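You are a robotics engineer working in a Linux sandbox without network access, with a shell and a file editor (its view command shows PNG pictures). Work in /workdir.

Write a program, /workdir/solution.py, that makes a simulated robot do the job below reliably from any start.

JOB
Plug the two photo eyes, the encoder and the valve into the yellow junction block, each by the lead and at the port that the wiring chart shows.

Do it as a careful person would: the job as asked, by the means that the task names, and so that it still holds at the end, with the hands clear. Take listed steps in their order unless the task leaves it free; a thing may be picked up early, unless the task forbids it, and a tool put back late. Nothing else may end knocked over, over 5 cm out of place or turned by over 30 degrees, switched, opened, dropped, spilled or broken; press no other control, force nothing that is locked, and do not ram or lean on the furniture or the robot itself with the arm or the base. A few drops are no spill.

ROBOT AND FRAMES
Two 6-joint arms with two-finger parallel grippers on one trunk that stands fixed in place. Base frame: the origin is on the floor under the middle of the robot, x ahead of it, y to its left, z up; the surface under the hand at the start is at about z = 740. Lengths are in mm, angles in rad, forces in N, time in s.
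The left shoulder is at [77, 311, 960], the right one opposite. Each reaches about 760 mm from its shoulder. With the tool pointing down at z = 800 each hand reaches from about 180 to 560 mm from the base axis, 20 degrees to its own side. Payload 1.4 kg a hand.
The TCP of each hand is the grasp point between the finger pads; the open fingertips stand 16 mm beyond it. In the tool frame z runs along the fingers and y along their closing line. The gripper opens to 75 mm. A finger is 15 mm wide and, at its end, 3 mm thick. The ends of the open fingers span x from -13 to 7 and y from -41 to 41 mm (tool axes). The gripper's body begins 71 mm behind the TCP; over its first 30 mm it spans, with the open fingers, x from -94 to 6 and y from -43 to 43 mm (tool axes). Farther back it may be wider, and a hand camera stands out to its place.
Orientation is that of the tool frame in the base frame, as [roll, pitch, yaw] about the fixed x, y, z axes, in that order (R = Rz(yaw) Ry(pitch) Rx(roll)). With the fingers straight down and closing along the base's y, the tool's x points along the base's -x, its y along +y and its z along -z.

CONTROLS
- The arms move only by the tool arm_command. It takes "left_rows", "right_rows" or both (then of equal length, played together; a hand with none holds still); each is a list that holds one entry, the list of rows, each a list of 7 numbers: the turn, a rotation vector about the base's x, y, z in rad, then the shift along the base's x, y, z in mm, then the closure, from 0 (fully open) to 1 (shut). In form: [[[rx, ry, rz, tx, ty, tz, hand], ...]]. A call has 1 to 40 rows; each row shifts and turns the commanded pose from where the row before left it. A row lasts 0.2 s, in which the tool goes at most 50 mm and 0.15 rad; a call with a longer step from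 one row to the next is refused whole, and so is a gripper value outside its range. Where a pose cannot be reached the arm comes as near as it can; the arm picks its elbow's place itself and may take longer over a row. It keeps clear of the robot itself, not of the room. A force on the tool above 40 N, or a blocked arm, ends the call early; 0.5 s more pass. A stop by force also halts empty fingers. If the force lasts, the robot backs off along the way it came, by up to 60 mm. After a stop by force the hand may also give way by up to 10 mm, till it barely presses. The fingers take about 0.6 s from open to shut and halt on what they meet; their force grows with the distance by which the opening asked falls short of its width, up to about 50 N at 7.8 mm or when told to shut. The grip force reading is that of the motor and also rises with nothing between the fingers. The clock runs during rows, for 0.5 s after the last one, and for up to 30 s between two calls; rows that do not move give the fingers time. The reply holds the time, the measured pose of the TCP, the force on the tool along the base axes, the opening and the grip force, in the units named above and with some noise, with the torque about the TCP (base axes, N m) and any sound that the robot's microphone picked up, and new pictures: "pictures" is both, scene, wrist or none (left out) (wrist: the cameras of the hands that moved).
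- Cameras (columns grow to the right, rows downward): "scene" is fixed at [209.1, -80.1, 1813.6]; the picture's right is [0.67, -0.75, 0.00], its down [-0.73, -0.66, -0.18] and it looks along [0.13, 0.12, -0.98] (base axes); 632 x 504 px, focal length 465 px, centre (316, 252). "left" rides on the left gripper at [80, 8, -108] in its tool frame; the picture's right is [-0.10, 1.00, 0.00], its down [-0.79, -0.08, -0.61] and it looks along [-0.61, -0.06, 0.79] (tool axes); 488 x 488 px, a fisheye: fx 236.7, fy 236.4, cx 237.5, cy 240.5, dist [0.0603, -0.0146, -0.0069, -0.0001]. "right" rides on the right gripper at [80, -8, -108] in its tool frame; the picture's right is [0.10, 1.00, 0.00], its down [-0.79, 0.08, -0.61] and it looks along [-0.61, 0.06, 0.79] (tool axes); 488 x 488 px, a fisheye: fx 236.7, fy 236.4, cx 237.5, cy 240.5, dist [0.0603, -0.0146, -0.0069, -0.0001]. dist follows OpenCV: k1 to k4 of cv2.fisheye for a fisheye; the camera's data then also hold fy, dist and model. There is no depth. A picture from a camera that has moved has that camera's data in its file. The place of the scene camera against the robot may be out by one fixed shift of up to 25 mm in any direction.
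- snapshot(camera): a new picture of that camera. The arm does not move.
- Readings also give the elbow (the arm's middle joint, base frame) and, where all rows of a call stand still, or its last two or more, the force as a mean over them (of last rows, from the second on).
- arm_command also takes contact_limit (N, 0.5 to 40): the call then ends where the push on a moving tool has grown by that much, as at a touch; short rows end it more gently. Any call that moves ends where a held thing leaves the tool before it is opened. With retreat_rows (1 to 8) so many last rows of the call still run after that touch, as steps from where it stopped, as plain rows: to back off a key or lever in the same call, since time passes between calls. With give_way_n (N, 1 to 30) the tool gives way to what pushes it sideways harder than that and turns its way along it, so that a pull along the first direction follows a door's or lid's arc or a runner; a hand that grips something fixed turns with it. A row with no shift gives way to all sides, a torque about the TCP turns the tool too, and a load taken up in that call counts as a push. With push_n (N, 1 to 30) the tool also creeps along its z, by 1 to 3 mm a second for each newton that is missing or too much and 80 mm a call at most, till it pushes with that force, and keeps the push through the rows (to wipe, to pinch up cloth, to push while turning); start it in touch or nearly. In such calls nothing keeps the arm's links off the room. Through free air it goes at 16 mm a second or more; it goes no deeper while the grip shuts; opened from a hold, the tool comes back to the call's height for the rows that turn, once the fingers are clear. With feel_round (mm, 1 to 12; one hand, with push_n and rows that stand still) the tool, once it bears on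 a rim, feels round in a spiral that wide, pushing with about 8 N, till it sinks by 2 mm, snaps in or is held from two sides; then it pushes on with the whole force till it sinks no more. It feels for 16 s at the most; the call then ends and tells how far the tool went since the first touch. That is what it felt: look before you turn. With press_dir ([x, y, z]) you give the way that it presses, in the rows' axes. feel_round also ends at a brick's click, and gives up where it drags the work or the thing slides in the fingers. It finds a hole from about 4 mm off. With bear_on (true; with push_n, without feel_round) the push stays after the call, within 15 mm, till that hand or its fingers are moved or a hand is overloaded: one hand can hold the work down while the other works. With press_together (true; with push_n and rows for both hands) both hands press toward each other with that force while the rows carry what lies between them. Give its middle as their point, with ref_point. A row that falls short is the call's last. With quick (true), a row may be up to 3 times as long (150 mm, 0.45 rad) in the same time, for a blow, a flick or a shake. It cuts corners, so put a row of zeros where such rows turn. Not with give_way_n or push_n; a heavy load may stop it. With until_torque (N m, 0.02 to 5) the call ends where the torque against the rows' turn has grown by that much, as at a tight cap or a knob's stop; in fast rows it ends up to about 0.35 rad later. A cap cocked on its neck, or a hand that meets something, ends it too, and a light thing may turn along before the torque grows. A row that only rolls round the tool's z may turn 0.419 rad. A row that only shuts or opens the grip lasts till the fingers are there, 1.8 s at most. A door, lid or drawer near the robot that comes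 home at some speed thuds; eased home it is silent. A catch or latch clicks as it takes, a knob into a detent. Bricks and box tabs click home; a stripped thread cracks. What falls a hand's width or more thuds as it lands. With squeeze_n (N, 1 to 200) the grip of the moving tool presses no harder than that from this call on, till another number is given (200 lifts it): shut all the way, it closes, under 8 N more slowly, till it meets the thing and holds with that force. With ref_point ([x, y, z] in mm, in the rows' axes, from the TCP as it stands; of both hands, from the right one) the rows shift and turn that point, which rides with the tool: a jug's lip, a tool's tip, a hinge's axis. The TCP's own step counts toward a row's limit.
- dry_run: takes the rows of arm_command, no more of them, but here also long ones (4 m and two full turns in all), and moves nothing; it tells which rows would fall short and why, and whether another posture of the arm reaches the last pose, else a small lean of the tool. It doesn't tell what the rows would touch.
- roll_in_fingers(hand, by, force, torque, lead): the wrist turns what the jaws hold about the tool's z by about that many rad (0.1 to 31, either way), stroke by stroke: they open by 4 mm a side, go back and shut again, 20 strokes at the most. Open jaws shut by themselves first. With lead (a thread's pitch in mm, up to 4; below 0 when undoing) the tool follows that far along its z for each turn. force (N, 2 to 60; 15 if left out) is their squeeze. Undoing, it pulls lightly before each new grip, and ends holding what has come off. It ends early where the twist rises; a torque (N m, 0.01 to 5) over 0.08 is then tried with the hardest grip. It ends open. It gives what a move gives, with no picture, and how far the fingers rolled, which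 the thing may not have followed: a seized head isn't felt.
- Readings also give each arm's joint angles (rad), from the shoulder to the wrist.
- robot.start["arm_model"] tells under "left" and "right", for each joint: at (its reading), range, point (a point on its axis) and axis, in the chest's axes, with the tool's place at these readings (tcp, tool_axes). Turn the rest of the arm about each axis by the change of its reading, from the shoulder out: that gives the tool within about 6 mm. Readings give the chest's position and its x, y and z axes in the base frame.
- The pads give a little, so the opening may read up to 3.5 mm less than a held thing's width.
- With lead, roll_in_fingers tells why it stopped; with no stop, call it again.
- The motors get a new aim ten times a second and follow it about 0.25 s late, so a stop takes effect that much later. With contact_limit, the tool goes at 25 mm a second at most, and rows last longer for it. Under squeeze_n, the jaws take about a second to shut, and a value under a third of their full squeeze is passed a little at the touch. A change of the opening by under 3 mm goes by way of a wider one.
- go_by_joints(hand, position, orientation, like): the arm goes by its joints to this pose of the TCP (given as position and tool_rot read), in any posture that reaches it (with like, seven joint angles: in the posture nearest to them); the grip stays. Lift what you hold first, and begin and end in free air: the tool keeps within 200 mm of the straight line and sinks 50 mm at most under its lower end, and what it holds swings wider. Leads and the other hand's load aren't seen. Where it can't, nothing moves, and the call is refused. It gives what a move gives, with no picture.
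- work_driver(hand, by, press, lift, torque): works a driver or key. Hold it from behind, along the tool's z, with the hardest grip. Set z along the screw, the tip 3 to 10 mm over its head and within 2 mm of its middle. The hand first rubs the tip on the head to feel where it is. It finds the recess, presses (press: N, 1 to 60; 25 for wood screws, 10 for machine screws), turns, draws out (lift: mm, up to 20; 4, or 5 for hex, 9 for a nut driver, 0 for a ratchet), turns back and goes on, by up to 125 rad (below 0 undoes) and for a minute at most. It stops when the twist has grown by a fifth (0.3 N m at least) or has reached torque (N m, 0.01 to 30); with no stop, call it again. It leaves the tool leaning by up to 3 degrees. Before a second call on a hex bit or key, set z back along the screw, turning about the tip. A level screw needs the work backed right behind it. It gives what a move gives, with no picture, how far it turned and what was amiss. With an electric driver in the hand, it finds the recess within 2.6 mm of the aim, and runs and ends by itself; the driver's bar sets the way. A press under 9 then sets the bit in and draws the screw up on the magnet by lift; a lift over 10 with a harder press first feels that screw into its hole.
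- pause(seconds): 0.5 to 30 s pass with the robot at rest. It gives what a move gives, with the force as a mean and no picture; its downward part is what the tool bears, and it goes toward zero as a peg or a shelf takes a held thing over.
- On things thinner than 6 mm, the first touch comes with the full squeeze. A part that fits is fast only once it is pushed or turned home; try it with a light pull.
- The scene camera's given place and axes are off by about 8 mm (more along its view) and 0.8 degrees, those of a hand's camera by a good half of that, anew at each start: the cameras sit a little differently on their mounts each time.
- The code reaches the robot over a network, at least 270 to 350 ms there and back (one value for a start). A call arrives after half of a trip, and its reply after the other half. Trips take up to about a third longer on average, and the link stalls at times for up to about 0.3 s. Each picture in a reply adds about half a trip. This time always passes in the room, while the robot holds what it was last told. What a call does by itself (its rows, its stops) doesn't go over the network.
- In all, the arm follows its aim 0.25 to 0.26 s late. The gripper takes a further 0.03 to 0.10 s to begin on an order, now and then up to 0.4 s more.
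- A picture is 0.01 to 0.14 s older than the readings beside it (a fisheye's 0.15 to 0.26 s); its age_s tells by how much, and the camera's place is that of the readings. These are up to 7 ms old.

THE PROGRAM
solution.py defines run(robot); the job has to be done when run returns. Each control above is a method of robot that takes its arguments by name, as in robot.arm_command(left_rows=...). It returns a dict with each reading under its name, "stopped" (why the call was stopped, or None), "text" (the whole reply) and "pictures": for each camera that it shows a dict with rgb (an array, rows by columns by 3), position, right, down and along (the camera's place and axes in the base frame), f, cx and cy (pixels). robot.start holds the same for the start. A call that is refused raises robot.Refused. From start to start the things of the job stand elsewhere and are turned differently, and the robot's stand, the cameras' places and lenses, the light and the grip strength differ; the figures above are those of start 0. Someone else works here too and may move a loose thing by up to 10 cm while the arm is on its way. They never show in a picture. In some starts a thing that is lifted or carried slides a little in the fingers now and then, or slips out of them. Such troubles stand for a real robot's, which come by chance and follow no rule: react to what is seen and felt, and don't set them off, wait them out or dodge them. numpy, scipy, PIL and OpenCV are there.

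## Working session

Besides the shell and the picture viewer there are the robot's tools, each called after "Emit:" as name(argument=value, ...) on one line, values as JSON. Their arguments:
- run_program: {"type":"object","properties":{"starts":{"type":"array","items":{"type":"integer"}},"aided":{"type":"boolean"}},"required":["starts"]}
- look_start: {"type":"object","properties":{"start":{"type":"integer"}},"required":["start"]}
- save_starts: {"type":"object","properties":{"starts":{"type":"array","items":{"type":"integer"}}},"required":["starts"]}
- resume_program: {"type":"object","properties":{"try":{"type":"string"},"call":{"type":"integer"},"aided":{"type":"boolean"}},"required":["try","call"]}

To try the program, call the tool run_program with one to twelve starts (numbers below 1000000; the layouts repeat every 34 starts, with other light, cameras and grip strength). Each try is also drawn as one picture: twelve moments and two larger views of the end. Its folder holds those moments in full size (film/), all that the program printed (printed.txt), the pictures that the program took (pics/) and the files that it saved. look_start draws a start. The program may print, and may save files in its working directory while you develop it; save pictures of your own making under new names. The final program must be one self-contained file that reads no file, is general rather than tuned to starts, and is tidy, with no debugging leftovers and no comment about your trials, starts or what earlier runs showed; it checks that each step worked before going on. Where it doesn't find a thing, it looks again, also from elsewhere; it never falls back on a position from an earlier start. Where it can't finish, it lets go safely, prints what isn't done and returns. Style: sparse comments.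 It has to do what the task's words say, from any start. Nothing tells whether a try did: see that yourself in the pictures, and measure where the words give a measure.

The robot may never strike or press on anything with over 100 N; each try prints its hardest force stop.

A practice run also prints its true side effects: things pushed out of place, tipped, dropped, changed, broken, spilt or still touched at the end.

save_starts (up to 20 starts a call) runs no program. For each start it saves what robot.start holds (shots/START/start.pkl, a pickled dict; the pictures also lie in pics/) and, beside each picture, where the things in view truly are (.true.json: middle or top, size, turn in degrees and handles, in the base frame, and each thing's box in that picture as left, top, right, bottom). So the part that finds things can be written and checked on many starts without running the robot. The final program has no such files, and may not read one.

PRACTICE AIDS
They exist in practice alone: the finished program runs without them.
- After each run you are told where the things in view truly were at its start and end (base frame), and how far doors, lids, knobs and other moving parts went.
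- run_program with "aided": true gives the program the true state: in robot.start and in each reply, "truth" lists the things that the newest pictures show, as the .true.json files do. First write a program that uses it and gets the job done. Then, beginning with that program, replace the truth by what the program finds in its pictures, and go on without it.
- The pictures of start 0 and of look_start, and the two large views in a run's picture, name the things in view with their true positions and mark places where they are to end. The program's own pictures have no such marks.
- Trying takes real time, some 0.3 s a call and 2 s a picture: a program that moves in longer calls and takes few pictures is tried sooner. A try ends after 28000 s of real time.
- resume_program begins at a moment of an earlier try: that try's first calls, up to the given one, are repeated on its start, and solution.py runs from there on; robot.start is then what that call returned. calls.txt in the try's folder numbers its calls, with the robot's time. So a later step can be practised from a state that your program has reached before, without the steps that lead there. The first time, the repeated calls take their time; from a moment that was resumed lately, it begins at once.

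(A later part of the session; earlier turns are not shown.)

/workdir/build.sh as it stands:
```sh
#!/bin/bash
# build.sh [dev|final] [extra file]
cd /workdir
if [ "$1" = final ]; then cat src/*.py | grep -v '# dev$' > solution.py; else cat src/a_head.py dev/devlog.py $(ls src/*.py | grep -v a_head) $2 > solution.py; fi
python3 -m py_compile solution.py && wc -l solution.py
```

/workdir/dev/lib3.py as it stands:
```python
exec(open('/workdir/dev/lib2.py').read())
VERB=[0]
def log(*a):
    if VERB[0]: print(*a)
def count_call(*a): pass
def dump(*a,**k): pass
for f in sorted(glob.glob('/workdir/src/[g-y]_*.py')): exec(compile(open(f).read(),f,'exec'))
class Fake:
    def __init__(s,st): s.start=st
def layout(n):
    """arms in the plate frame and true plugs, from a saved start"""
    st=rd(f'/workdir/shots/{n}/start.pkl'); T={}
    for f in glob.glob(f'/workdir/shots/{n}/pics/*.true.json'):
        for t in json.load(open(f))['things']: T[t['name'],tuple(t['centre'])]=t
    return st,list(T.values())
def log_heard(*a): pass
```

```bash
cd /workdir && cat src/f_kin.py src/g_arm.py src/h_plan.py
```

```text
class Chain:
    """Kinematics of one arm."""

    def __init__(self, start, side):
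        model = start['arm_model'][side]
        axes, origin = np.array(start['chest axes'], float), np.array(start['chest position'], float)
        self.real = np.flatnonzero(norm(np.array(model['axis'], float)) > .5)
        self.home = np.array(model['at'])[self.real]
        self.low, self.high = np.array(model['range'])[self.real].T + [[.1], [-.1]]
        self.low[2], self.high[3] = max(self.low[2], .5), min(self.high[3], 1.38)
        self.points = np.array(model['point'])[self.real] @ axes + origin
        self.axes = unit(np.array(model['axis'])[self.real] @ axes)
        self.tcp = np.array(model['tcp']) @ axes + origin
        self.tool = Rotation.from_matrix((np.array(model['tool_axes']) @ axes).T).as_matrix()

    def corrected(self, offsets, R, origin):
        """This chain with offsets added to its joint readings, in the frame that has axes R and this origin."""
        chain = copy.copy(self)
        chain.home, chain.axes, chain.tool = self.home - offsets, self.axes @ R, R.T @ self.tool
        chain.points, chain.tcp = (self.points - origin) @ R, (self.tcp - origin) @ R
        return chain

    def forward(self, q):
        """TCP, tool axes, Jacobian and joint places, for any number of postures."""
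        q = np.asarray(q, float)
        angle = (q - self.home)[..., None, None]
        cross = np.cross(np.eye(3), self.axes[:, None])
        turns = np.eye(3) + np.sin(angle) * cross + (1 - np.cos(angle)) * (cross @ cross)
        R, t = np.broadcast_to(np.eye(3), q.shape[:-1] + (3, 3)), 0
        axes, joints = [], []
        for k, point in enumerate(self.points):
            axes.append(R @ self.axes[k])
            joints.append(R @ point + t)
            R = R @ turns[..., k, :, :]
            t = joints[-1] - R @ point
        p, axes, joints = R @ self.tcp + t, np.stack(axes, -2), np.stack(joints, -2)
        J = np.concatenate([np.cross(axes, p[..., None, :] - joints), axes], -1).swapaxes(-1, -2)
        return p, R @ self.tool, J, joints

    def solve(self, p, R, seed=None, rounds=40):
        """Postures for any number of poses, and whether each is within easy reach."""
        q = np.broadcast_to(self.home if seed is None else seed, np.shape(p)[:-1] + (6,))
        weight = np.array([1, 1, 1, 200, 200, 200.])
        for _ in range(rounds):
            at, axes, J, _ = self.forward(q)
            off = rotvec((R @ axes.swapaxes(-1, -2)).reshape(-1, 3, 3)).reshape(at.shape)
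            error = np.concatenate([p - at, off], -1) * weight
            if norm(error).max(initial=0) < .02:
                break
            Jt = J.swapaxes(-1, -2) * weight
            step = np.linalg.solve(Jt @ Jt.swapaxes(-1, -2) + 100 * np.eye(6), Jt @ error[..., None])[..., 0]
            q = np.clip(q + step * np.minimum(1, .4 / (np.abs(step).max(-1, keepdims=True) + 1e-9)), self.low, self.high)
        return q, norm(error) < 1

    def nearest(self, p, R, seed):
        """Postures that reach the positions, with the tool as near to its axes as the joints allow."""
        q = self.solve(p, R, seed)[0].copy()
        for _ in range(3):
            at, _, J, _ = self.forward(q)
            q[..., :3] += np.clip(np.linalg.solve(J[..., :3, :3], (p - at)[..., None])[..., 0], -.05, .05)
            q = np.clip(q, self.low - .05, self.high + .05)
        return q


STIFFNESS = np.array([250, 250, 300, 11, 11, 11]) * 1e3  # of the joints, N mm / rad
STAND = [((-300, -217, 0), (161, 217, 853))]  # the robot's own, in the base frame


def hand_balls(width):
    """Balls that fill the hand: x, y, z in the tool frame and radius. The first two are the fingertips."""
    finger = [(0, 2, 11, 5), (-2, 3.5, -2, 6), (-16, 3.5, -4, 5), (-2, 7, -22, 8), (-30, 7, -22, 7), (-8, 12, -50, 12), (-48, 12, -50, 12)]
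    fingers = [(x, side * (y + width / 2), z, r) for x, y, z, r in finger for side in (1, -1)]
    body = [(x, y, z, 10) for x in (-84, -44, -4) for y in (-33, 0, 33) for z in (-81, -115, -150)]
    return np.array(fingers + body + [(84, 0, -114, 22), (40, 0, -115, 18), (-44, 0, -190, 45)])


def box_distance(P, boxes):
    """Distance of points from the nearest box (lowest and highest corner); negative within it."""
    low, high = np.swapaxes(boxes, 0, 1)
    beyond = np.maximum(low - P[..., None, :], P[..., None, :] - high)
    return (norm(np.maximum(beyond, 0)) + np.minimum(beyond.max(-1), 0)).min(-1)


def place_balls(p, R, width):
    balls = hand_balls(width)
    return p[..., None, :] + balls[:, :3] @ R.swapaxes(-1, -2), balls[:, 3]


class Arm:
    """One arm. Its poses are in the plate's frame, as far as that is known."""

    def __init__(self, robot, side, origin):
        self.robot, self.side, self.sign = robot, side, 1 if side == 'left' else -1
        self.reply, self.heard, self.short, self.width = robot.start, '', False, 75
        self.chain = Chain(robot.start, side)
        self.true = self.chain.corrected(0, np.eye(3), origin)
        self.eye = Camera(robot.start['pictures'][side]).within(*self.reading[::-1])
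        self.rest = self.chain.solve(np.array([260, 462. * self.sign, 975]), pitched(0, 0))[0]
        self.sightings = []

    def read(self, name):
        return self.reply[f'{self.side}_{name}']

    @property
    def reading(self):
        return np.array(self.read('position')), Rotation.from_euler('xyz', self.read('tool_rot')).as_matrix()

    @property
    def q(self):
        q = np.array(self.read('joint angles'))[self.chain.real]
        (p, R), (at, axes, J, _) = self.reading, self.chain.forward(q)
        weight = np.array([1, 1, 1, 200, 200, 200.])
        return q + np.linalg.lstsq(J * weight[:, None], np.r_[p - at, rotvec(R @ axes.T)] * weight, 1e-2)[0]

    @property
    def pose(self):
        return self.true.forward(self.q)[:2]

    def send(self, steps, **options):
        rows = [[*map(float, step), 1 - self.width / 75] for step in steps]
        for k in range(0, len(rows), 40):
            self.reply = self.robot.arm_command(**{self.side + '_rows': [rows[k:k + 40]]}, **options)
            count_call(self)  # dev
            self.heard += ' '.join(line for line in self.reply['text'].splitlines() if line.startswith('heard'))
            log_heard(self)  # dev
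            self.short = 'out of reach' in self.reply['text']
            if self.reply['stopped']:
                raise Trouble(f'the {self.side} arm stopped: {self.reply["stopped"]}')

    def grip(self, width):
        self.width = width
        self.send(np.zeros((3, 6)))

    def play(self, path, speed=45, start=None):
        """Moves through the postures, counted from the given one or from where the arm stands."""
        path = np.vstack([self.q if start is None else start, *path])
        fine = np.vstack([np.linspace(a, b, 20, endpoint=False) for a, b in zip(path, path[1:])] + [path[-1]])
        p, R = self.chain.forward(fine)[:2]
        cost = np.max([norm(np.diff(p, axis=0)) / speed, norm(rotvec(R[1:] @ R[:-1].swapaxes(1, 2))) / .003 / speed,
                       np.abs(np.diff(fine, axis=0)).max(1) / .13], 0)
        total = np.r_[0, np.cumsum(cost + 1e-9)]
        at = np.linspace(0, total[-1], int(total[-1]) + 2)
        p, R = self.chain.forward(np.stack([np.interp(at, total, joint) for joint in fine.T], -1))[:2]
        self.send(np.c_[rotvec(R[1:] @ R[:-1].swapaxes(1, 2)), np.diff(p, axis=0)], **({'contact_limit': 25} if speed < 5 else {}))

    def line(self, p, R, speed=20, via=()):
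        at, axes = self.pose
        points = np.array([at, *via, p])
        total = np.r_[0, np.cumsum(norm(np.diff(points, axis=0)) + 1e-9)]
        share = np.linspace(0, 1, 2 + int(total[-1] / 25))[1:]
        points = np.stack([np.interp(share * total[-1], total, values) for values in points.T], -1)
        self.play(self.true.nearest(points, turn(share[:, None] * rotvec(R @ axes.T)) @ axes, self.q), speed)

    def shift(self, by, speed=20):
        p, R = self.pose
        self.line(p + by, R, speed)

    def travel(self, goal, room, speed=45):
        """Goes to a posture over whatever stands between."""
        ends = np.array([self.q, goal])
        p, R = self.true.forward(np.linspace(*ends, 25))[:2]
        level = (p[:, 2] + room.lack(*place_balls(p, R, self.width))).max()
        p, R, rise = p[[0, -1]], R[[0, -1]], np.maximum(level - p[[0, -1], 2], 0)
        self.play(self.true.nearest(p + rise[:, None] * Z, R, ends), speed)
        if rise[1] > 0 or self.short:
            self.play([goal], speed)

    def elbow_room(self, q):
        """How far the hand stays from the robot's stand."""
        centres, radii = place_balls(*self.chain.forward(q)[:2], 0)
        return (box_distance(centres, STAND) - radii).min(-1)

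    def loaded(self, q, force):
        """The posture to ask for so that the soft arm stands at q and presses with this force."""
        return q + force @ self.true.forward(q)[2][..., :3, :] / STIFFNESS

    def look(self):
        self.send(np.zeros((1, 6)), pictures='wrist')
        return self.camera()

    def camera(self):
        cam = Camera(self.reply['pictures'][self.side]).at(self.eye.R, self.eye.t)
        cam.hidden = hand_mask(cam, max(self.read('grip_width'), 0))
        p, R = self.pose
        return cam.at(R @ self.eye.R, p + R @ self.eye.t)

    def tool(self, cam):
        """The pose of the tool that carries this camera."""
        R = cam.R @ self.eye.R.T
        return cam.t - R @ self.eye.t, R


def calibrate(arms, guess):
    """Fits the plate's place and turn and the joints' offsets to all sightings of the plate."""
    def chains(x):
        return [arm.chain.corrected(offsets, turn(Z * x[3]), x[:3]) for arm, offsets in zip(arms, x[4:].reshape(2, 6))]

    def misfit(x):
        parts = [[(x[2] - BENCH_Z) / 2], x[4:] / .03]
        for arm, chain in zip(arms, chains(x)):
            if arm.sightings:
                q, p, R = map(np.array, zip(*arm.sightings))
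                at, axes = chain.forward(q)[:2]
                parts += [(at - p).ravel() / 2, rotvec(axes @ R.swapaxes(1, 2)).ravel() / .01]
        return np.concatenate(parts)

    x = least_squares(misfit, guess, loss='soft_l1', f_scale=2, x_scale=np.r_[np.ones(3), np.full(13, .003)], max_nfev=12).x
    for arm, chain in zip(arms, chains(x)):
        arm.true = chain
    return x


PAD = np.array([-2., 0, 9])  # where a held plug's axis crosses the pads
SLANT = 63  # degrees between the fingers and a plug that is to go into a socket
SLANTS = [SLANT, 75, 88, 102, 115]
LENGTH = 518  # of a lead, between the centres of its plugs
SEAT = 15  # height of a seated plug's centre over its socket
Lead = namedtuple('Lead', 'colour device port side')
Rest = namedtuple('Rest', 'centre tip lean')


class Grasp(namedtuple('Grasp', 'arm slant flip lean neck skew cost', defaults=[0, 0, 0])):
    def pose(self, plug):
        return grasp_pose(plug.centre, plug.tip, *self[1:6])


def grasp_pose(centre, tip, slant, flip, lean, neck=0, skew=0):
    """TCP, tool axes and the way out for holding a lying plug by its body or its neck. The fingers stand at slant
    to the plug, with the camera on the tip's side if flip is 1. The hand leans about the plug's axis and is
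    skewed about the vertical, so that shutting it turns the plug."""
    slant, flip, lean, neck, skew = (np.asarray(v)[..., None] for v in (np.radians(slant), flip, np.radians(lean), neck, np.radians(skew)))
    hold = centre - np.where(neck, 27, 4.5) * tip
    tip = tip * np.cos(skew) + np.cross(Z, tip) * np.sin(skew)
    side = unit(np.cross(Z, tip))
    down = np.cross(side, tip) * np.cos(lean) + side * np.sin(lean)
    x, z = np.sin(slant) * flip * tip - np.cos(slant) * down, np.cos(slant) * flip * tip + np.sin(slant) * down
    R = np.stack([x, np.cross(z, x), z], -1)
    reach = (((FINGER - PAD) @ R.swapaxes(-1, -2)) * down[..., None, :]).sum(-1).max(-1, keepdims=True)
    depth = (6.7 - np.where(neck, 4.5, 8) * np.abs(np.sin(lean))) / np.cos(lean)
    return hold - R @ PAD + (depth - reach) * down, R, unit(R @ unit([82, 0, -117]) - down)


def combine(*values):
    return [grid.ravel() for grid in np.meshgrid(*values, indexing='ij')]


class Room:
    """What the hands must keep clear of."""

    def __init__(self):
        self.leads, self.seated = [], {}

    @property
    def solids(self):
        return PLATE + [part for name, colour in self.seated.items() for part in plug_model(colour, SOCKETS[name] + SEAT * Z)[2:]]

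    def stalks(self):
        """Each seated plug with the stiff part of its cable, as a box."""
        return [(SOCKETS[name] - [9, 9, 0], SOCKETS[name] + [9, 9, 60]) for name in self.seated]

    def fixtures(self):
        return [(part.lo, part.hi) for part in PLATE if part.mat != MATS.index('hole') and part.hi[2] - part.lo[2] > 5] + self.stalks() + [((-64, -359, 0), (64, 359, 10))]

    def arches(self):
        """The boxes within which cables arch from their seated plugs."""
        boxes = []
        for lead in self.leads:
            ys = [SOCKETS[name][1] for name in (lead.device, lead.port) if name in self.seated]
            if len(ys) == 2:
                boxes.append(((0, min(ys) - 25, -200), (210, max(ys) + 25, 210)))
            elif ys:
                ys.append(ys[0] + 150 * lead.side)
                boxes.append(((0, min(ys) - 10, -200), (65, max(ys) + 10, 145)))
        return boxes

    def lack(self, centres, radii):
        """By how much these balls would have to rise to pass over all that stands below them."""
        low, high = np.swapaxes(self.fixtures() + self.arches(), 0, 1)
        beside = np.maximum(low - centres[..., None, :], centres[..., None, :] - high)[..., :2].max(-1)
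        ground = np.where(beside < radii[:, None] + 15, high[:, 2], 10).max(-1)
        return (ground + 35 + radii - centres[..., 2]).max(-1)

    def clearance(self, p, R, width):
        centres, radii = place_balls(p, R, width)
        gaps = box_distance(centres, self.fixtures()) - radii
        gaps[..., 6:] = np.minimum(gaps, centres[..., 2] - radii)[..., 6:]
        gaps[..., :14] += 9
        return gaps.min(-1)

    def tangle(self, p, R):
        """How deep the hand reaches into the arches."""
        if not self.arches():
            return 0
        centres, radii = place_balls(p, R, 22)
        return np.maximum(radii - box_distance(centres, self.arches()), 0).max(-1)


def stance(room, arm, name):
    """The pose in which an arm holds a plug over a socket; None if that is out of its reach."""
    azimuths = np.arange(-75, 76, 5.)
    R = np.array([pitched(azimuth, SLANT) for azimuth in azimuths])
    p = SOCKETS[name] + (SEAT + 4.5) * Z - R @ PAD
    (low, ok), (high, fine) = (arm.true.solve(p + rise * Z, R) for rise in (0, 50))
    pressing = arm.loaded(low, -24 * Z)
    postures = np.array([low, high, pressing])
    margin = np.minimum(postures - arm.true.low, arm.true.high - postures).min((0, 2))
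    cost = np.abs(azimuths) / 3 + 100 * np.maximum(.25 - margin, 0) + 3 * np.maximum(12 - room.clearance(p, R, 24), 0)
    cost += 2 * np.maximum(15 - arm.elbow_room(pressing), 0)
    cost[~(ok & fine)] = np.inf
    k = cost.argmin()
    log('stance', name, arm.side, azimuths[k], cost[k])  # dev
    return (p[k] + 50 * Z, R[k]) if cost[k] < 35 else None


def grasp_costs(room, arm, centre, tip, slant, flip, lean, neck=0, skew=0):
    p, R, out = grasp_pose(centre, tip, slant, flip, lean, neck, skew)
    cost = np.where(neck, 35 + np.abs(lean) / 2, np.abs(lean) + 4 * np.maximum(np.abs(lean) - 22, 0)) + np.abs(skew) / 2
    cost = cost + 4 * np.maximum(14 - room.clearance(p, R, 22), 0) + room.tangle(p, R)
    go = np.flatnonzero(cost < 250)
    q, ok = arm.true.solve(p[go], R[go], rounds=25)
    go, q = go[ok], q[ok]
    ok = arm.true.solve(p[go] + 40 * out[go], R[go], q, 8)[1] & (arm.elbow_room(q) > 10)
    margin = np.minimum((q - arm.true.low) * [1, 1, .5, 1, 1, 1], arm.true.high - q).min(1)
    extra = np.full(len(cost), np.inf)
    extra[go[ok]] = 100 * np.maximum(.1 - margin[ok], 0)
    return cost + extra


def best_grasps(room, arms, plug, slants, flips, necks, skews):
    """The grasps of a plug, each with its best lean, best first."""
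    found, leans = [], np.arange(-60, 61, 5.)
    slant, flip, neck, skew, lean = combine(slants, flips, necks, skews, leans)
    for arm in arms:
        cost = grasp_costs(room, arm, plug.centre, plug.tip, slant, flip, lean, neck, skew) + np.abs(slant - 80) / 10 * (1 + 2 * neck)
        best = cost.reshape(-1, len(leans)).argmin(1) + np.arange(0, len(cost), len(leans))
        found += [Grasp(arm, slant[k], flip[k], lean[k], neck[k], skew[k], cost[k]) for k in best if np.isfinite(cost[k])]
    return sorted(found, key=lambda grasp: grasp.cost)


def clutter(cams, colours, centres, tips):
    """What share of the bench around each lying plug these leads cover."""
    spots = np.array(patch(range(-50, 31, 8), range(-18, 19, 2)))
    P = centres[:, None] + spots[:, :1] * tips[:, None] + spots[:, 1:] * np.cross(Z, tips)[:, None]
    P[..., 2] = 2
    values = np.array([np.max([sample(tone(cam, colour), cam.project(P)) for colour in colours], 0) for cam in cams])
    return (np.nan_to_num(np.fmin.reduce(values)) > .3).mean(1)


def resting_places(plug, cams, colours, anchor):
    """Places on the bench where the plug could be laid: centres, tips and costs."""
    x, y, bearing = combine([90, 105, 120, 140, 165], np.arange(-500, 501, 40), np.arange(45, 121, 15.))
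    centres = np.tile(np.c_[x, y, np.full(len(x), 7.)], (2, 1))
    tips = heading(np.r_[bearing, -bearing])
    tail = (plug.centre - 300 * plug.tip if anchor is None else anchor) * [1, 1, 0]
    swing, twist = (np.degrees(np.arccos(np.clip((tips * way).sum(1), -1, 1))) for way in (unit(centres - tail), plug.tip))
    span = norm(centres - tail)
    cost = swing / 5 + twist / 10 + norm(centres - plug.centre) / 25 + 200 * clutter(cams, colours, centres, tips)
    cost += np.maximum(250 - span, 0) / 5 + np.maximum(span - (320 if anchor is None else 380), 0) / 4
    return centres, tips, cost


def cheapest(options):
    cost, grasp, rest = min(options, key=lambda option: option[0], default=(np.inf, None, None))
    log('plan', cost, grasp and grasp.arm.side, grasp and np.array(grasp[1:]), rest and np.r_[rest.centre[:2], np.degrees(np.arctan2(rest.tip[1], rest.tip[0])), rest.lean])  # dev
    if not np.isfinite(cost):
        raise Trouble('the plug is out of reach')
    return grasp, rest


def carries(room, arms, plug, rests, costs, luck):
    """Ways to take a plug and lay it down at one of the rests, whose costs depend on the grasp."""
    for grasp in best_grasps(room, arms, plug, SLANTS, [1, -1], [0, 1], [0])[:16]:
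        totals = costs(grasp)
        best = np.argsort(totals)[:60]
        centres, tips, leans = (values[best] for values in rests)
        totals = totals[best] + grasp_costs(room, grasp.arm, centres, tips, grasp.slant, grasp.flip, leans) / 2
        k = totals.argmin()
        yield totals[k] / 2 + grasp.cost * .7 + 5 + luck(), grasp, Rest(centres[k], tips[k], leans[k])


def plan_slide(room, arms, plug, end, luck):
    """A grasp of the plug, and how to set it down at the end of its lane."""
    bearing, leans = combine([85, 95, 105, 115], np.arange(-40, 41, 10))
    rests = Rest(np.tile(end, (len(leans), 1)), heading(bearing * np.sign(end[1])), leans)
    return cheapest(carries(room, arms, plug, rests, lambda _: np.abs(bearing - 92), luck))


def sweep(leading, trailing, start, side):
    """A way for a lead's leading plug that draws the trailing one straight to the start of its lane, then along it."""
    way = unit((leading - trailing) * [1, 1, 0])
    trailing, bend = leading - LENGTH * way, start - 40 * side * Y
    bearing = np.clip(np.degrees(np.arctan2(trailing[0] - bend[0], max((bend - trailing)[1] * side, 100))), -10, 30)
    rise = np.clip(5 * (60 - bend[0] + 300 * np.tan(np.radians(bearing))), 45, 200)
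    pivots = np.repeat([trailing, bend], 4, axis=0) * [1, 1, 0]
    bearings = np.r_[np.linspace(np.degrees(np.arcsin(-way[0])), bearing, 4), np.linspace(bearing, 3, 4)]
    return pivots + np.sqrt(LENGTH ** 2 - 1.2 * rise ** 2) * heading(side * (90 + bearings)) + rise * Z


def plan_pick(room, arms, inserting, plug, resting, luck):
    """A grasp of the plug and, unless it will do for the socket, where to set the plug down."""
    def costs(grasp):
        return place + (ready[grasp.arm] if turns_in_hand(grasp, inserting) else np.min([again, *(v + 30 for v in ready.values())], 0) + 30)

    options = [(grasp.cost + luck(), grasp, None) for grasp in best_grasps(room, inserting, plug, [SLANT], [1], [0], [-20, -10, 0, 10, 20])]
    if min([option[0] for option in options], default=np.inf) > 25:
        centres, tips, place = resting()
        k, leans = combine(np.argsort(place)[:120], np.arange(-20, 21, 10))
        centres, tips, place = centres[k], tips[k], place[k]
        ready = {arm: 1.5 * grasp_costs(room, arm, centres, tips, SLANT, 1, leans) for arm in inserting}
        again = np.min([grasp_costs(room, arm, centres, tips, 100, 1, leans) for arm in inserting], 0) + 45
        options += carries(room, arms, plug, Rest(centres, tips, leans), costs, luck)
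    return cheapest(options)


def turns_in_hand(grasp, inserting):
    """Whether a plug fetched with this grasp can go on to its socket without being let go."""
    return grasp.arm in inserting and grasp.flip > 0 and not grasp.neck
```

```bash
cd /workdir && cat src/d_plate.py src/e_see.py src/e_spot.py; cat dev/devlog.py dev/x_h.py dev/lg.sh
```

```text
# Plate frame: x across the plate (away from the robot), y along it, z up from the bench; mm.
SOCKETS = {name: np.array(p) for name, p in {
    **{port: (10.6, 95 - 38 * k, 41.2) for k, port in enumerate('ABCDEF')},
    'near eye': (10.5, 295, 53.6), 'far eye': (10.5, 200, 53.6),
    'encoder': (20.6, -200, 71.5), 'valve': (26.4, -295, 53.6)}.items()}


def plate_model():
    parts = [Box('steel', (-64.1, 64.1), (-358.9, 358.9), (9.9, 10)), Box('yellow', (-27, 27.5), (-124.2, 124.2), (10, 33.2))]
    for x, y, z in SOCKETS.values():
        parts += [Cyl('steel', 2, (x, y), 9.3, (z - 8.5, z - 6)), Cyl('steel', 2, (x, y), 7.7, (z - 6, z)),
                  Cyl('hole', 2, (x, y), 2.9, (z - .1, z + .05))]
    for y in (295, 200, -200, -295):
        parts.append(Box('label', (-59.6, -41.6), (y - 37, y + 37), (10, 10.1)))
    for y in (295, 200):
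        parts += [Box('navy', (-24, 24.8), (y - 11.5, y + 11.5), (10.4, 45)), Cyl('green', 2, (-15.6, y), 1.8, (45, 45.5))]
        parts += [Cyl('red', 0, (y, z), 4.8, (-24.8, -24)) for z in (19.4, 33.5)]
    parts += [Box('steel', (-1.4, 4.4), (-225.7, -174.3), (10, 61.3)), Box('steel', (-27.5, -1.4), (-225.7, -174.3), (10, 11.9)),
              Cyl('black', 0, (-200, 34.5), 24.6, (4.4, 33.8)), Box('black', (4.4, 32.1), (-210.4, -189.6), (34.5, 63.1)),
              Box('steel', (-33.6, 10.8), (-306.8, -283.2), (12, 37.7)), Box('black', (10.8, 40.7), (-307.5, -282.5), (11, 45))]
    for x in (-23.4, -5.4):
        parts += [Cyl('brass', 2, (x, -295), 5.5, (37.7, 44.8)), Cyl('blue', 2, (x, -295), 4.7, (44.8, 47.8))]
    return parts


def plug_model(colour, centre=(0, 0, 0)):
    """A plug standing on its pin."""
    at, z = centre[:2], centre[2]
    parts = [Cyl('steel', 2, at, 1.3, (z - 23.8, z - 22.3), 2.4), Cyl('steel', 2, at, 2.4, (z - 22.3, z - 15)),
             Cyl('steel', 2, at, 6.8, (z - 15, z - 7)), Cyl(colour, 2, at, 6.3, (z - 7, z + 14.3)), Cyl(colour, 2, at, 4, (z + 14.3, z + 25), 2.4)]
    for part in parts:
        part.density = 2
    return parts


PLATE = plate_model()
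BENCH = [Box('table', (-100, 300), (-480, 480), (-20, 0))]
FITTINGS = [corners(part.lo - 1, part.hi + 1) for part in PLATE[1:]]


# Outline of a finger as its camera sees it; tool axes, y counted outward from the inner face.
FINGER = np.array([(6, 6.9, -6), (6, 3.1, 15.5), (6, 2.5, 16.2), (6, .9, 16.2), (5, .3, 16.2), (-5.8, .1, 14.1), (-24.7, .7, -6)])


def finger_outline(width):
    points = np.vstack([np.linspace(a, b, 3 + int(norm(b - a) / 2)) for a, b in zip(FINGER, FINGER[1:])]) + Y * width / 2
    along = np.repeat(np.diff(FINGER, axis=0), 3 + (norm(np.diff(FINGER, axis=0)) / 2).astype(int), axis=0)
    return np.vstack([points, points * [1, -1, 1]]), unit(np.vstack([along, along * [-1, 1, -1]]))


def locate_camera(cam, pictures, width):
    """Where the camera sits in the tool frame, from the dark fingers in pictures with different backgrounds."""
    bright = np.max([features(rgb)[..., 0] for rgb in pictures], 0)
    points, along = finger_outline(width)
    tangent = unit(cam.project(points + .1 * along) - cam.project(points))
    outward = tangent[:, ::-1] * [-1, 1]
    grid = np.stack(np.meshgrid(*[np.arange(-9, 10)] * 3), -1).reshape(-1, 3)
    shift = np.zeros(3)
    for step, reach in ((1.8, 2), (.3, 1), (.1, 1)):
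        uv = cam.project(points - (shift + step * grid)[:, None])
        contrast = np.tanh((sample(bright, uv + reach * outward) - sample(bright, uv - reach * outward)) / .5).mean(1)
        shift = shift + step * grid[contrast.argmax()]
    return cam.t + shift, contrast.max()


def hand_mask(cam, width):
    """The pixels that the hand hides from its camera, which is given in the tool frame."""
    finger = np.vstack([FINGER, [(6, 0, -62), (6, 24, -62), (-30, 24, -62), (-60, 0, -62)]]) + Y * width / 2
    body = [(x, y * max(50, width / 2 + 26), z) for x in (-40, 8) for y in (-1, 1) for z in (-60, -100, -190)]
    mask = np.zeros(cam.rgb.shape[:2], np.uint8)
    for part in (finger, finger * [1, -1, 1], body):
        cv2.fillConvexPoly(mask, cv2.convexHull(cam.project(part).round().astype(np.int32)), 1)
    return cv2.dilate(mask, np.ones((3, 3), np.uint8))


def spot_block(cam):
    """Rough x, y, z and turn of the plate, from the nearest yellow patch of the block's size."""
    f = cv2.GaussianBlur(features(cam.rgb), (0, 0), 1)
    count, labels = cv2.connectedComponents(((f[..., 1] < -.55) & (f[..., 2] > .2)).astype(np.uint8))
    found = []
    for k in range(1, count):
        uv = np.argwhere(labels == k)[:, ::-1]
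        if len(uv) < 300 or (cam.ray(uv)[:, 2] > -.2).any():
            continue
        P = cam.at_height(uv, 30) * [1, 1, 0]
        along = np.linalg.eigh(np.cov(P.T))[1][:, 2]
        along *= np.sign(along[1])
        R = np.c_[np.cross(along, Z), along, Z]
        low, high = np.percentile(P @ R, (1, 99), axis=0)
        if 190 < (high - low)[1] < 330 and 35 < (high - low)[0] < 110:
            found.append(np.r_[R @ (low + high) / 2, np.arctan2(-along[0], along[1])])
    return min(found, key=lambda place: place[0], default=None)


def register(cam, solids, doubt):
    """Corrects a camera that is given in the plate's frame, and tells what share of the plate's edges fit."""
    def outline(c):
        return Outline(c, solids, BENCH, c.hidden)

    first = outline(cam)
    if len(first.P) < 150:
        return cam, 0.
    pivot = np.median(first.P, 0)
    spread = doubt * np.array([10, 10, 8, .04, .04, .04])
    if doubt > .3:
        cam = search(cam, first, pivot, spread)
    return refine(cam, outline, pivot, spread)[:2]


def plug_axes(tip, side):
    """Axes of a plug's model: z toward the cable, y toward the given side."""
    x = unit(np.cross(tip, side))
    return np.stack([x, np.cross(x, tip), -tip], -1)


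def plug_corners(plug, cable=0):
    return plug.centre + corners((-9, -9, -27), (9, 9, 27 + cable)) @ plug_axes(plug.tip, Y + .01 * X).T


def fit_outline(cam, colour, guess, side, spread):
    """The plug whose outline fits best near a guess. The spread holds shifts and turns in the plug's axes."""
    solids, spread = plug_model(colour), np.array(spread)
    seen = cam.within(plug_axes(guess.tip, side), guess.centre)
    outline = Outline(seen, solids)
    if len(outline.P) < 30:
        return guess._replace(score=0)
    seen, share, _ = refine(search(seen, outline, np.zeros(3), spread), lambda c: Outline(c, solids), np.zeros(3), spread, (2, 1.5))
    axes = cam.R @ seen.R.T
    return Plug(cam.t - axes @ seen.t, -axes[:, 2], share)


def fit_held(cam, colour, guess):
    """The plug between the fingers, for a camera given in the tool frame."""
    firm = fit_outline(cam, colour, guess, Y, (.5, 1.5, 4, .04, .01, .001))
    if firm.score > .64:
        return firm
    slid = fit_outline(cam, colour, guess, Y, (4, 1.5, 7, .04, .2, .001))
    log('  slid', firm.score, slid.score, (slid.centre - guess.centre) @ plug_axes(guess.tip, Y), np.degrees(np.cross(guess.tip, slid.tip)))  # dev
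    return slid if slid.score > firm.score + .08 else firm


def tone(cam, colour):
    """How much each pixel looks like the given lead, from 0 to 1; NaN where it is hidden."""
    if colour not in cam.tones:
        light, blue, green = np.moveaxis(features(cv2.GaussianBlur(cam.image, (0, 0), .6)), -1, 0)
        warm = np.clip(-blue / .4 - .5, 0, 1)
        if colour == 'black':
            around = cv2.blur(cv2.morphologyEx(cv2.medianBlur(light, 5), cv2.MORPH_CLOSE, np.ones((33, 33))), (21, 21))
            dark = np.minimum(around, np.median(light[cam.hidden == 0]) + .25) - light
            value = np.clip(dark / .8, 0, 1) * np.clip(2 - np.abs(green) / .1, 0, 1) * np.clip(2.5 - np.abs(blue - .1) / .15, 0, 1)
        else:
            value = {'green': np.clip(green / .45, 0, 1) * (1 - warm),
                     'purple': np.clip(-green / .42, 0, 1) * (1 - warm),
                     'orange': np.clip((.2 - blue) / 1.2, 0, 1) * np.clip(1.5 - np.abs(green + .1) / .2, 0, 1)}[colour]
        pixels = np.stack(np.meshgrid(*map(np.arange, light.shape[::-1])), -1)
        cam.tones[colour] = np.where(cam.shows(pixels) & (cam.hidden == 0), value, np.nan).astype(np.float32)
    return cam.tones[colour]


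def patch(along, across):
    return [(s, t) for s in along for t in across]


# Patches of a plug seen from the side (mm along and across it), and which must show more of its colour than which.
PATCHES = [patch((-11, -6, -1, 5.5), (-4.8, -2)), patch((-11, -6, -1, 5.5), (4.8, 2)),
           patch((-11, -5, 1, 6), (-8.3,)), patch((-11, -5, 1, 6), (8.3,)),
           patch((2, 5.5), (-3.5, 0, 3.5)), patch((8.7, 12), (-3.5, 0, 3.5)), patch((18, 23, 29), (0,)),
           patch((-15, -20, -25), (0,)), patch((-16, -21), (-6.5, 6.5))]
CONTRASTS = np.array([(0, 2), (1, 3), (4, 5), (4, 6), (7, 8)])
SPOTS = np.vstack(PATCHES)
MEMBERS = np.repeat(np.eye(len(PATCHES), dtype=np.float32), [len(p) for p in PATCHES], axis=0)


def likeness(cams, colour, centres, tips):
    """How well plugs at these centres with these tip directions fit the pictures, up to about 1."""
    total, weights = 0, 0
    for cam in cams:
        across = unit(np.cross(tips, centres - cam.t))
        uv = cam.project(centres)
        along, across = ((cam.project(centres + 10 * v) - cam.project(centres - 10 * v)) / 20 for v in (tips, across))
        values = sample(tone(cam, colour), uv[:, None] + SPOTS[:, :1] * along[:, None] + SPOTS[:, 1:] * across[:, None])
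        seen = np.isfinite(values) @ MEMBERS
        means = np.nan_to_num(values) @ MEMBERS / (seen + 1e-6)
        known = (seen[:, CONTRASTS] > 0).all(-1)
        contrast = np.where(known, means[:, CONTRASTS[:, 0]] - means[:, CONTRASTS[:, 1]], .3)
        weight = known[:, 2] * known.mean(1) * np.minimum(norm(along), 1.5)
        total, weights = total + weight * (contrast.mean(1) + contrast.min(1)) / 2, weights + weight
    return total / np.maximum(weights, .3)


def fit_plug(cams, colour, centre, tip, spread, axes=np.eye(3)):
    """The best fitting plug near a guess. The spread holds three shifts and three turns in the given axes."""
    spread = np.array(spread, float) + 1e-6

    def plugs(x):
        return centre + x[:, :3] @ axes.T, unit(tip + np.cross(x[:, 3:] @ axes.T, tip))

    def score(x, _):
        return likeness(cams, colour, *plugs(x)) - .004 * ((x / spread) ** 2).sum(1)

    centres, tips = plugs(climb(score, spread, 700)[None])
    return Plug(centres[0], tips[0], likeness(cams, colour, centres, tips)[0])


def scan(cam, colour, places):
    """The plugs that one picture shows lying at any of these places, best first."""
    value = tone(cam, colour)
    known = np.isfinite(value).astype(np.float32)
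    size = 237 / np.median(norm(places - cam.t))
    near, wide = (cv2.GaussianBlur(np.nan_to_num(value), (0, 0), s * size) / (cv2.GaussianBlur(known, (0, 0), s * size) + 1e-3) for s in (3, 10))
    bulge = sample((near - wide) * known, cam.project(places))
    places = places[np.argsort(-bulge)[:min(900, (bulge > .12).sum())]]
    tips = heading(np.arange(0, 360, 15.))
    centres, tips = (places[:, None] + 3 * tips).reshape(-1, 3), np.tile(tips, (len(places), 1))
    scores = likeness([cam], colour, centres, tips)
    found = []
    while len(found) < 4 and scores.max(initial=0) > .27:
        k = scores.argmax()
        found.append(Plug(centres[k], tips[k], scores[k]))
        scores[norm(centres - centres[k]) < 30] = 0
    return found


def find_plugs(cams, colour, places):
    """The plugs of a lead that the pictures agree on, best first; they may lie higher than the places."""
    found = []
    for cam, guess in sorted(((cam, g) for cam in cams for g in scan(cam, colour, places)), key=lambda g: -g[1].score):
        if any(plug.score > .4 and norm(cam.project(plug.centre) - cam.project(guess.centre)) < 8 for plug in found):
            continue
        plug = fit_plug(cams, colour, guess.centre, guess.tip, (3, 3, 1, 0, 0, .15))
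        if plug.score < .45 and len(cams) > 1:
            sight = unit(cam.t - guess.centre)
            side = unit(np.cross(sight, Y + .1 * Z))
            raised = fit_plug(cams, colour, guess.centre + 15 * sight, guess.tip, (2, 2, 30, .3, .3, .1), np.c_[side, np.cross(sight, side), sight])
            plug = raised if raised.score > plug.score + .1 else plug
        found.append(plug)
    found.sort(key=lambda plug: -plug.score)
    return [plug for k, plug in enumerate(found) if plug.score > .36 and all(norm(plug.centre - o.centre) > 30 for o in found[:k])]


import pickle, time
np.set_printoptions(precision=2, suppress=True, linewidth=250, legacy='1.25')
DEV = dict(call=0, n=0, t=0, pic={}, dumps=[], t0=time.time())
def count_call(arm):
    DEV['call'] += 1; DEV['t'] = arm.reply['time_s']
    first = arm.reply['text'].split('\n')[0]
    if not first.startswith('time_s'): log('  text:', arm.reply['text'].split('time_s')[0][:300].replace('\n', ' | '))
    extra = [l for l in arm.reply['text'].split('chest axes')[-1].split('\n')[1:] if l and not l.startswith(('truth', 'picture', 'stops so far'))]
    if extra: log('  tail:', ' | '.join(extra)[:300])
    if arm.reply.get('pictures'): DEV['pic'][arm.side] = DEV['call'], DEV['n']; DEV['n'] += 1
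def log_heard(arm):
    for l in arm.reply['text'].splitlines():
        if l.startswith('heard') or 'out of reach' in l: log('  !!', l[:160])
def log(*a):
    with open('log.txt', 'a') as f: print('%d %.0f' % (DEV['call'], DEV['t']), *['%.2f' % x if isinstance(x, (float, np.floating)) else x for x in a], file=f)
def say(*a):
    log('###', *a); print(DEV['call'], *a)
def dump(tag, arm, cam, **more):
    more = {k: [tuple(p) for p in v] if k == 'plugs' else tuple(v) if k == 'prior' else v for k, v in more.items()}
    with open('dumps.pkl', 'ab') as f:
        pickle.dump(dict(tag=tag, side=arm.side, call=DEV['pic'][arm.side][0], npic=DEV['pic'][arm.side][1], R=cam.R, t=cam.t, f=cam.f, c=cam.c, k=cam.k, hidden=np.packbits(cam.hidden), q=arm.q, pose=arm.pose,
                         eye=(arm.eye.R, arm.eye.t), width=arm.read('grip_width'), truth=arm.reply.get('truth'), **more), f)
def truths(job, arm, colour, near=None):
    T = [(np.array(t['centre']), t['tilt']) for t in arm.reply.get('truth') or [] if t['name'] == colour + ' plug']
    T = [((c - job.fit[:3]) @ turn(Z * job.fit[3]), c, tilt) for c, tilt in T]
    if near is not None: return 'T ' + ' '.join('%s %d' % (c, tilt) for p, c, tilt in T if norm(p - near) < 90)
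    return 'T ' + ' '.join('%s %d' % (p.round(), tilt) for p, c, tilt in T)




def run(robot):
    job = Job(robot)
    job.find_plate()
    job.room.leads = WIRING
    job.lay_out()
    for y in (-450, -150, 150, 450):
        job.view(-70, y)
#!/bin/bash
# lg.sh RUN pattern [from] [to] [cols]
d=$(ls -d /workdir/runs/$1 /workdir/runs/*_start$1 2>/dev/null | tail -1)
awk -v a=${3:-0} -v b=${4:-99999} '$1>=a && $1<=b' $d/log.txt | grep -E "$2" | sed -E -e 's/array//g' -e 's/stopped in row.*(limit at [0-9]+ N).*/STOP \1/' -e 's/([0-9]\.[0-9])[0-9]*/\1/g' -e 's/\.0?([] ,])/\1/g' -e 's/ +/ /g' -e 's/\[ /[/g' -e 's/ \]/]/g' -e 's/[(),]//g' -e 's/^([0-9]+) [0-9]+/\1/' | cut -c1-${5:-150}
```

```bash
cd /workdir && ./build.sh dev; cat dev/mos.py dev/v.py; ls runs | tail -8
```

```text
1434 solution.py
"""mos.py RUN[:call] ... -> view/a.png: mosaic of the last 4 views (before call) on the bench plane"""
exec(open('/workdir/dev/top.py').read().split("if sys.argv[0]")[0])
ims=[]
for a in sys.argv[1:]:
    r,_,c=a.partition(':'); c,_,n=c.partition(':'); run=findrun(r); D=[d for d in dumps(run) if d['tag']=='view' and d['call']<=int(c or 99999)][-int(n or 4):]
    x,y=np.meshgrid(np.arange(320,-80,-2.),np.arange(630,-630,-2.),indexing='ij'); Pt=np.stack([x,y,np.full_like(x,3)],-1)
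    best=np.full(x.shape,1e9); im=np.zeros(x.shape+(3,),np.float32)
    for d in D:
        c=camof(run,d); uv=c.project(Pt); dd=norm(Pt-c.t); ok=c.shows(uv)&(sample(cv2.dilate(c.hidden,np.ones((9,9))),uv)==0)&(dd<best)
        im[ok]=sample(c.image,uv)[ok]; best[ok]=dd[ok]
    im=gam(im).copy(); cv2.putText(im,a,(2,14),0,.5,(255,0,0),1); ims.append(im)
wr('a',tile(ims,2))
"""v.py RUN cols scale [x0,y0,x1,y1] call[:tag] ... -> view/a.png"""
exec(open('/workdir/dev/lib3.py').read())
def dumps(run):
    out=[]
    with open(run+'/dumps.pkl','rb') as f:
        while True:
            try: out.append(pickle.load(f))
            except EOFError: break
    calls=sorted({d['call'] for d in out})
    for d in out: d.setdefault('npic',calls.index(d['call']))
    return out
def camof(run,d):
    rgb=cv2.imread(sorted([f for f in glob.glob(run+'/pics/*.png') if '/000_' not in f],key=lambda f:int(f.split('/')[-1].split('_')[0]))[d['npic']])[:,:,::-1].copy()
    cam=Camera(dict(rgb=rgb,position=d['t'],right=d['R'][:,0],down=d['R'][:,1],along=d['R'][:,2],f=d['f'][0],fy=d['f'][1],cx=d['c'][0],cy=d['c'][1],dist=d['k']))
    cam.hidden=np.unpackbits(d['hidden'])[:488*488].reshape(488,488)
    return cam
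def findrun(s): return sorted(glob.glob(f'/workdir/runs/{s}' if '_' in s else f'/workdir/runs/*_start{s}'))[-1]
def draw(run,d,box,sc,plain=False):
    cam=camof(run,d); x0,y0,x1,y1=box; im=gam(zoom(cam.rgb,x0,y0,x1,y1,sc)) if sc>=1 else gam(cv2.resize(cam.rgb[y0:y1,x0:x1],None,fx=sc,fy=sc,interpolation=cv2.INTER_AREA))
    def pts(P,col):
        for u,v in (cam.project(P)+.5-[x0,y0])*sc: cv2.circle(im,(int(u),int(v)),0 if sc<3 else 1,col,-1)
    if not plain:
        if d['tag']=='reg':
            room=Room(); room.seated=d['seated']; pts(Outline(cam,room.solids,BENCH,cam.hidden).P,(255,0,255))
        for k,p in enumerate(d.get('plugs',[])):
            p=Plug(*p); A=plug_axes(p.tip,Y+.01*X); o=Outline(cam.within(A,p.centre),plug_model(d['colour'])); pts(p.centre+o.P@A.T,(255,0,0) if k==0 else (255,255,0))
    cv2.putText(im,f"{d['call']} {d['tag']}",(2,12),0,.45,(255,255,255),1)
    return im
if __name__=='__main__' and sys.argv[0].endswith('v.py'):
    run=findrun(sys.argv[1]); D=dumps(run); cols=int(sys.argv[2]); sc=float(sys.argv[3]); A=sys.argv[4:]; box=(0,0,488,488)
    if ',' in A[0]: box=tuple(map(int,A.pop(0).split(',')))
    ims=[]
    for a in A:
        if '/' in a: r,a=a.split('/'); run=findrun(r); D=dumps(run)
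        c,_,tag=a.partition(':'); plain=tag=='-'; tag='' if plain else tag
        d=min([d for d in D if not tag or d['tag']==tag][::-1],key=lambda d:abs(d['call']-int(c)))
        ims.append(draw(run,d,box,sc,plain))
    wr('a',tile(ims,cols))
022_start0
022_start63
023_start17
023_start27
023_start38
023_start46
023_start62
023_start63
```

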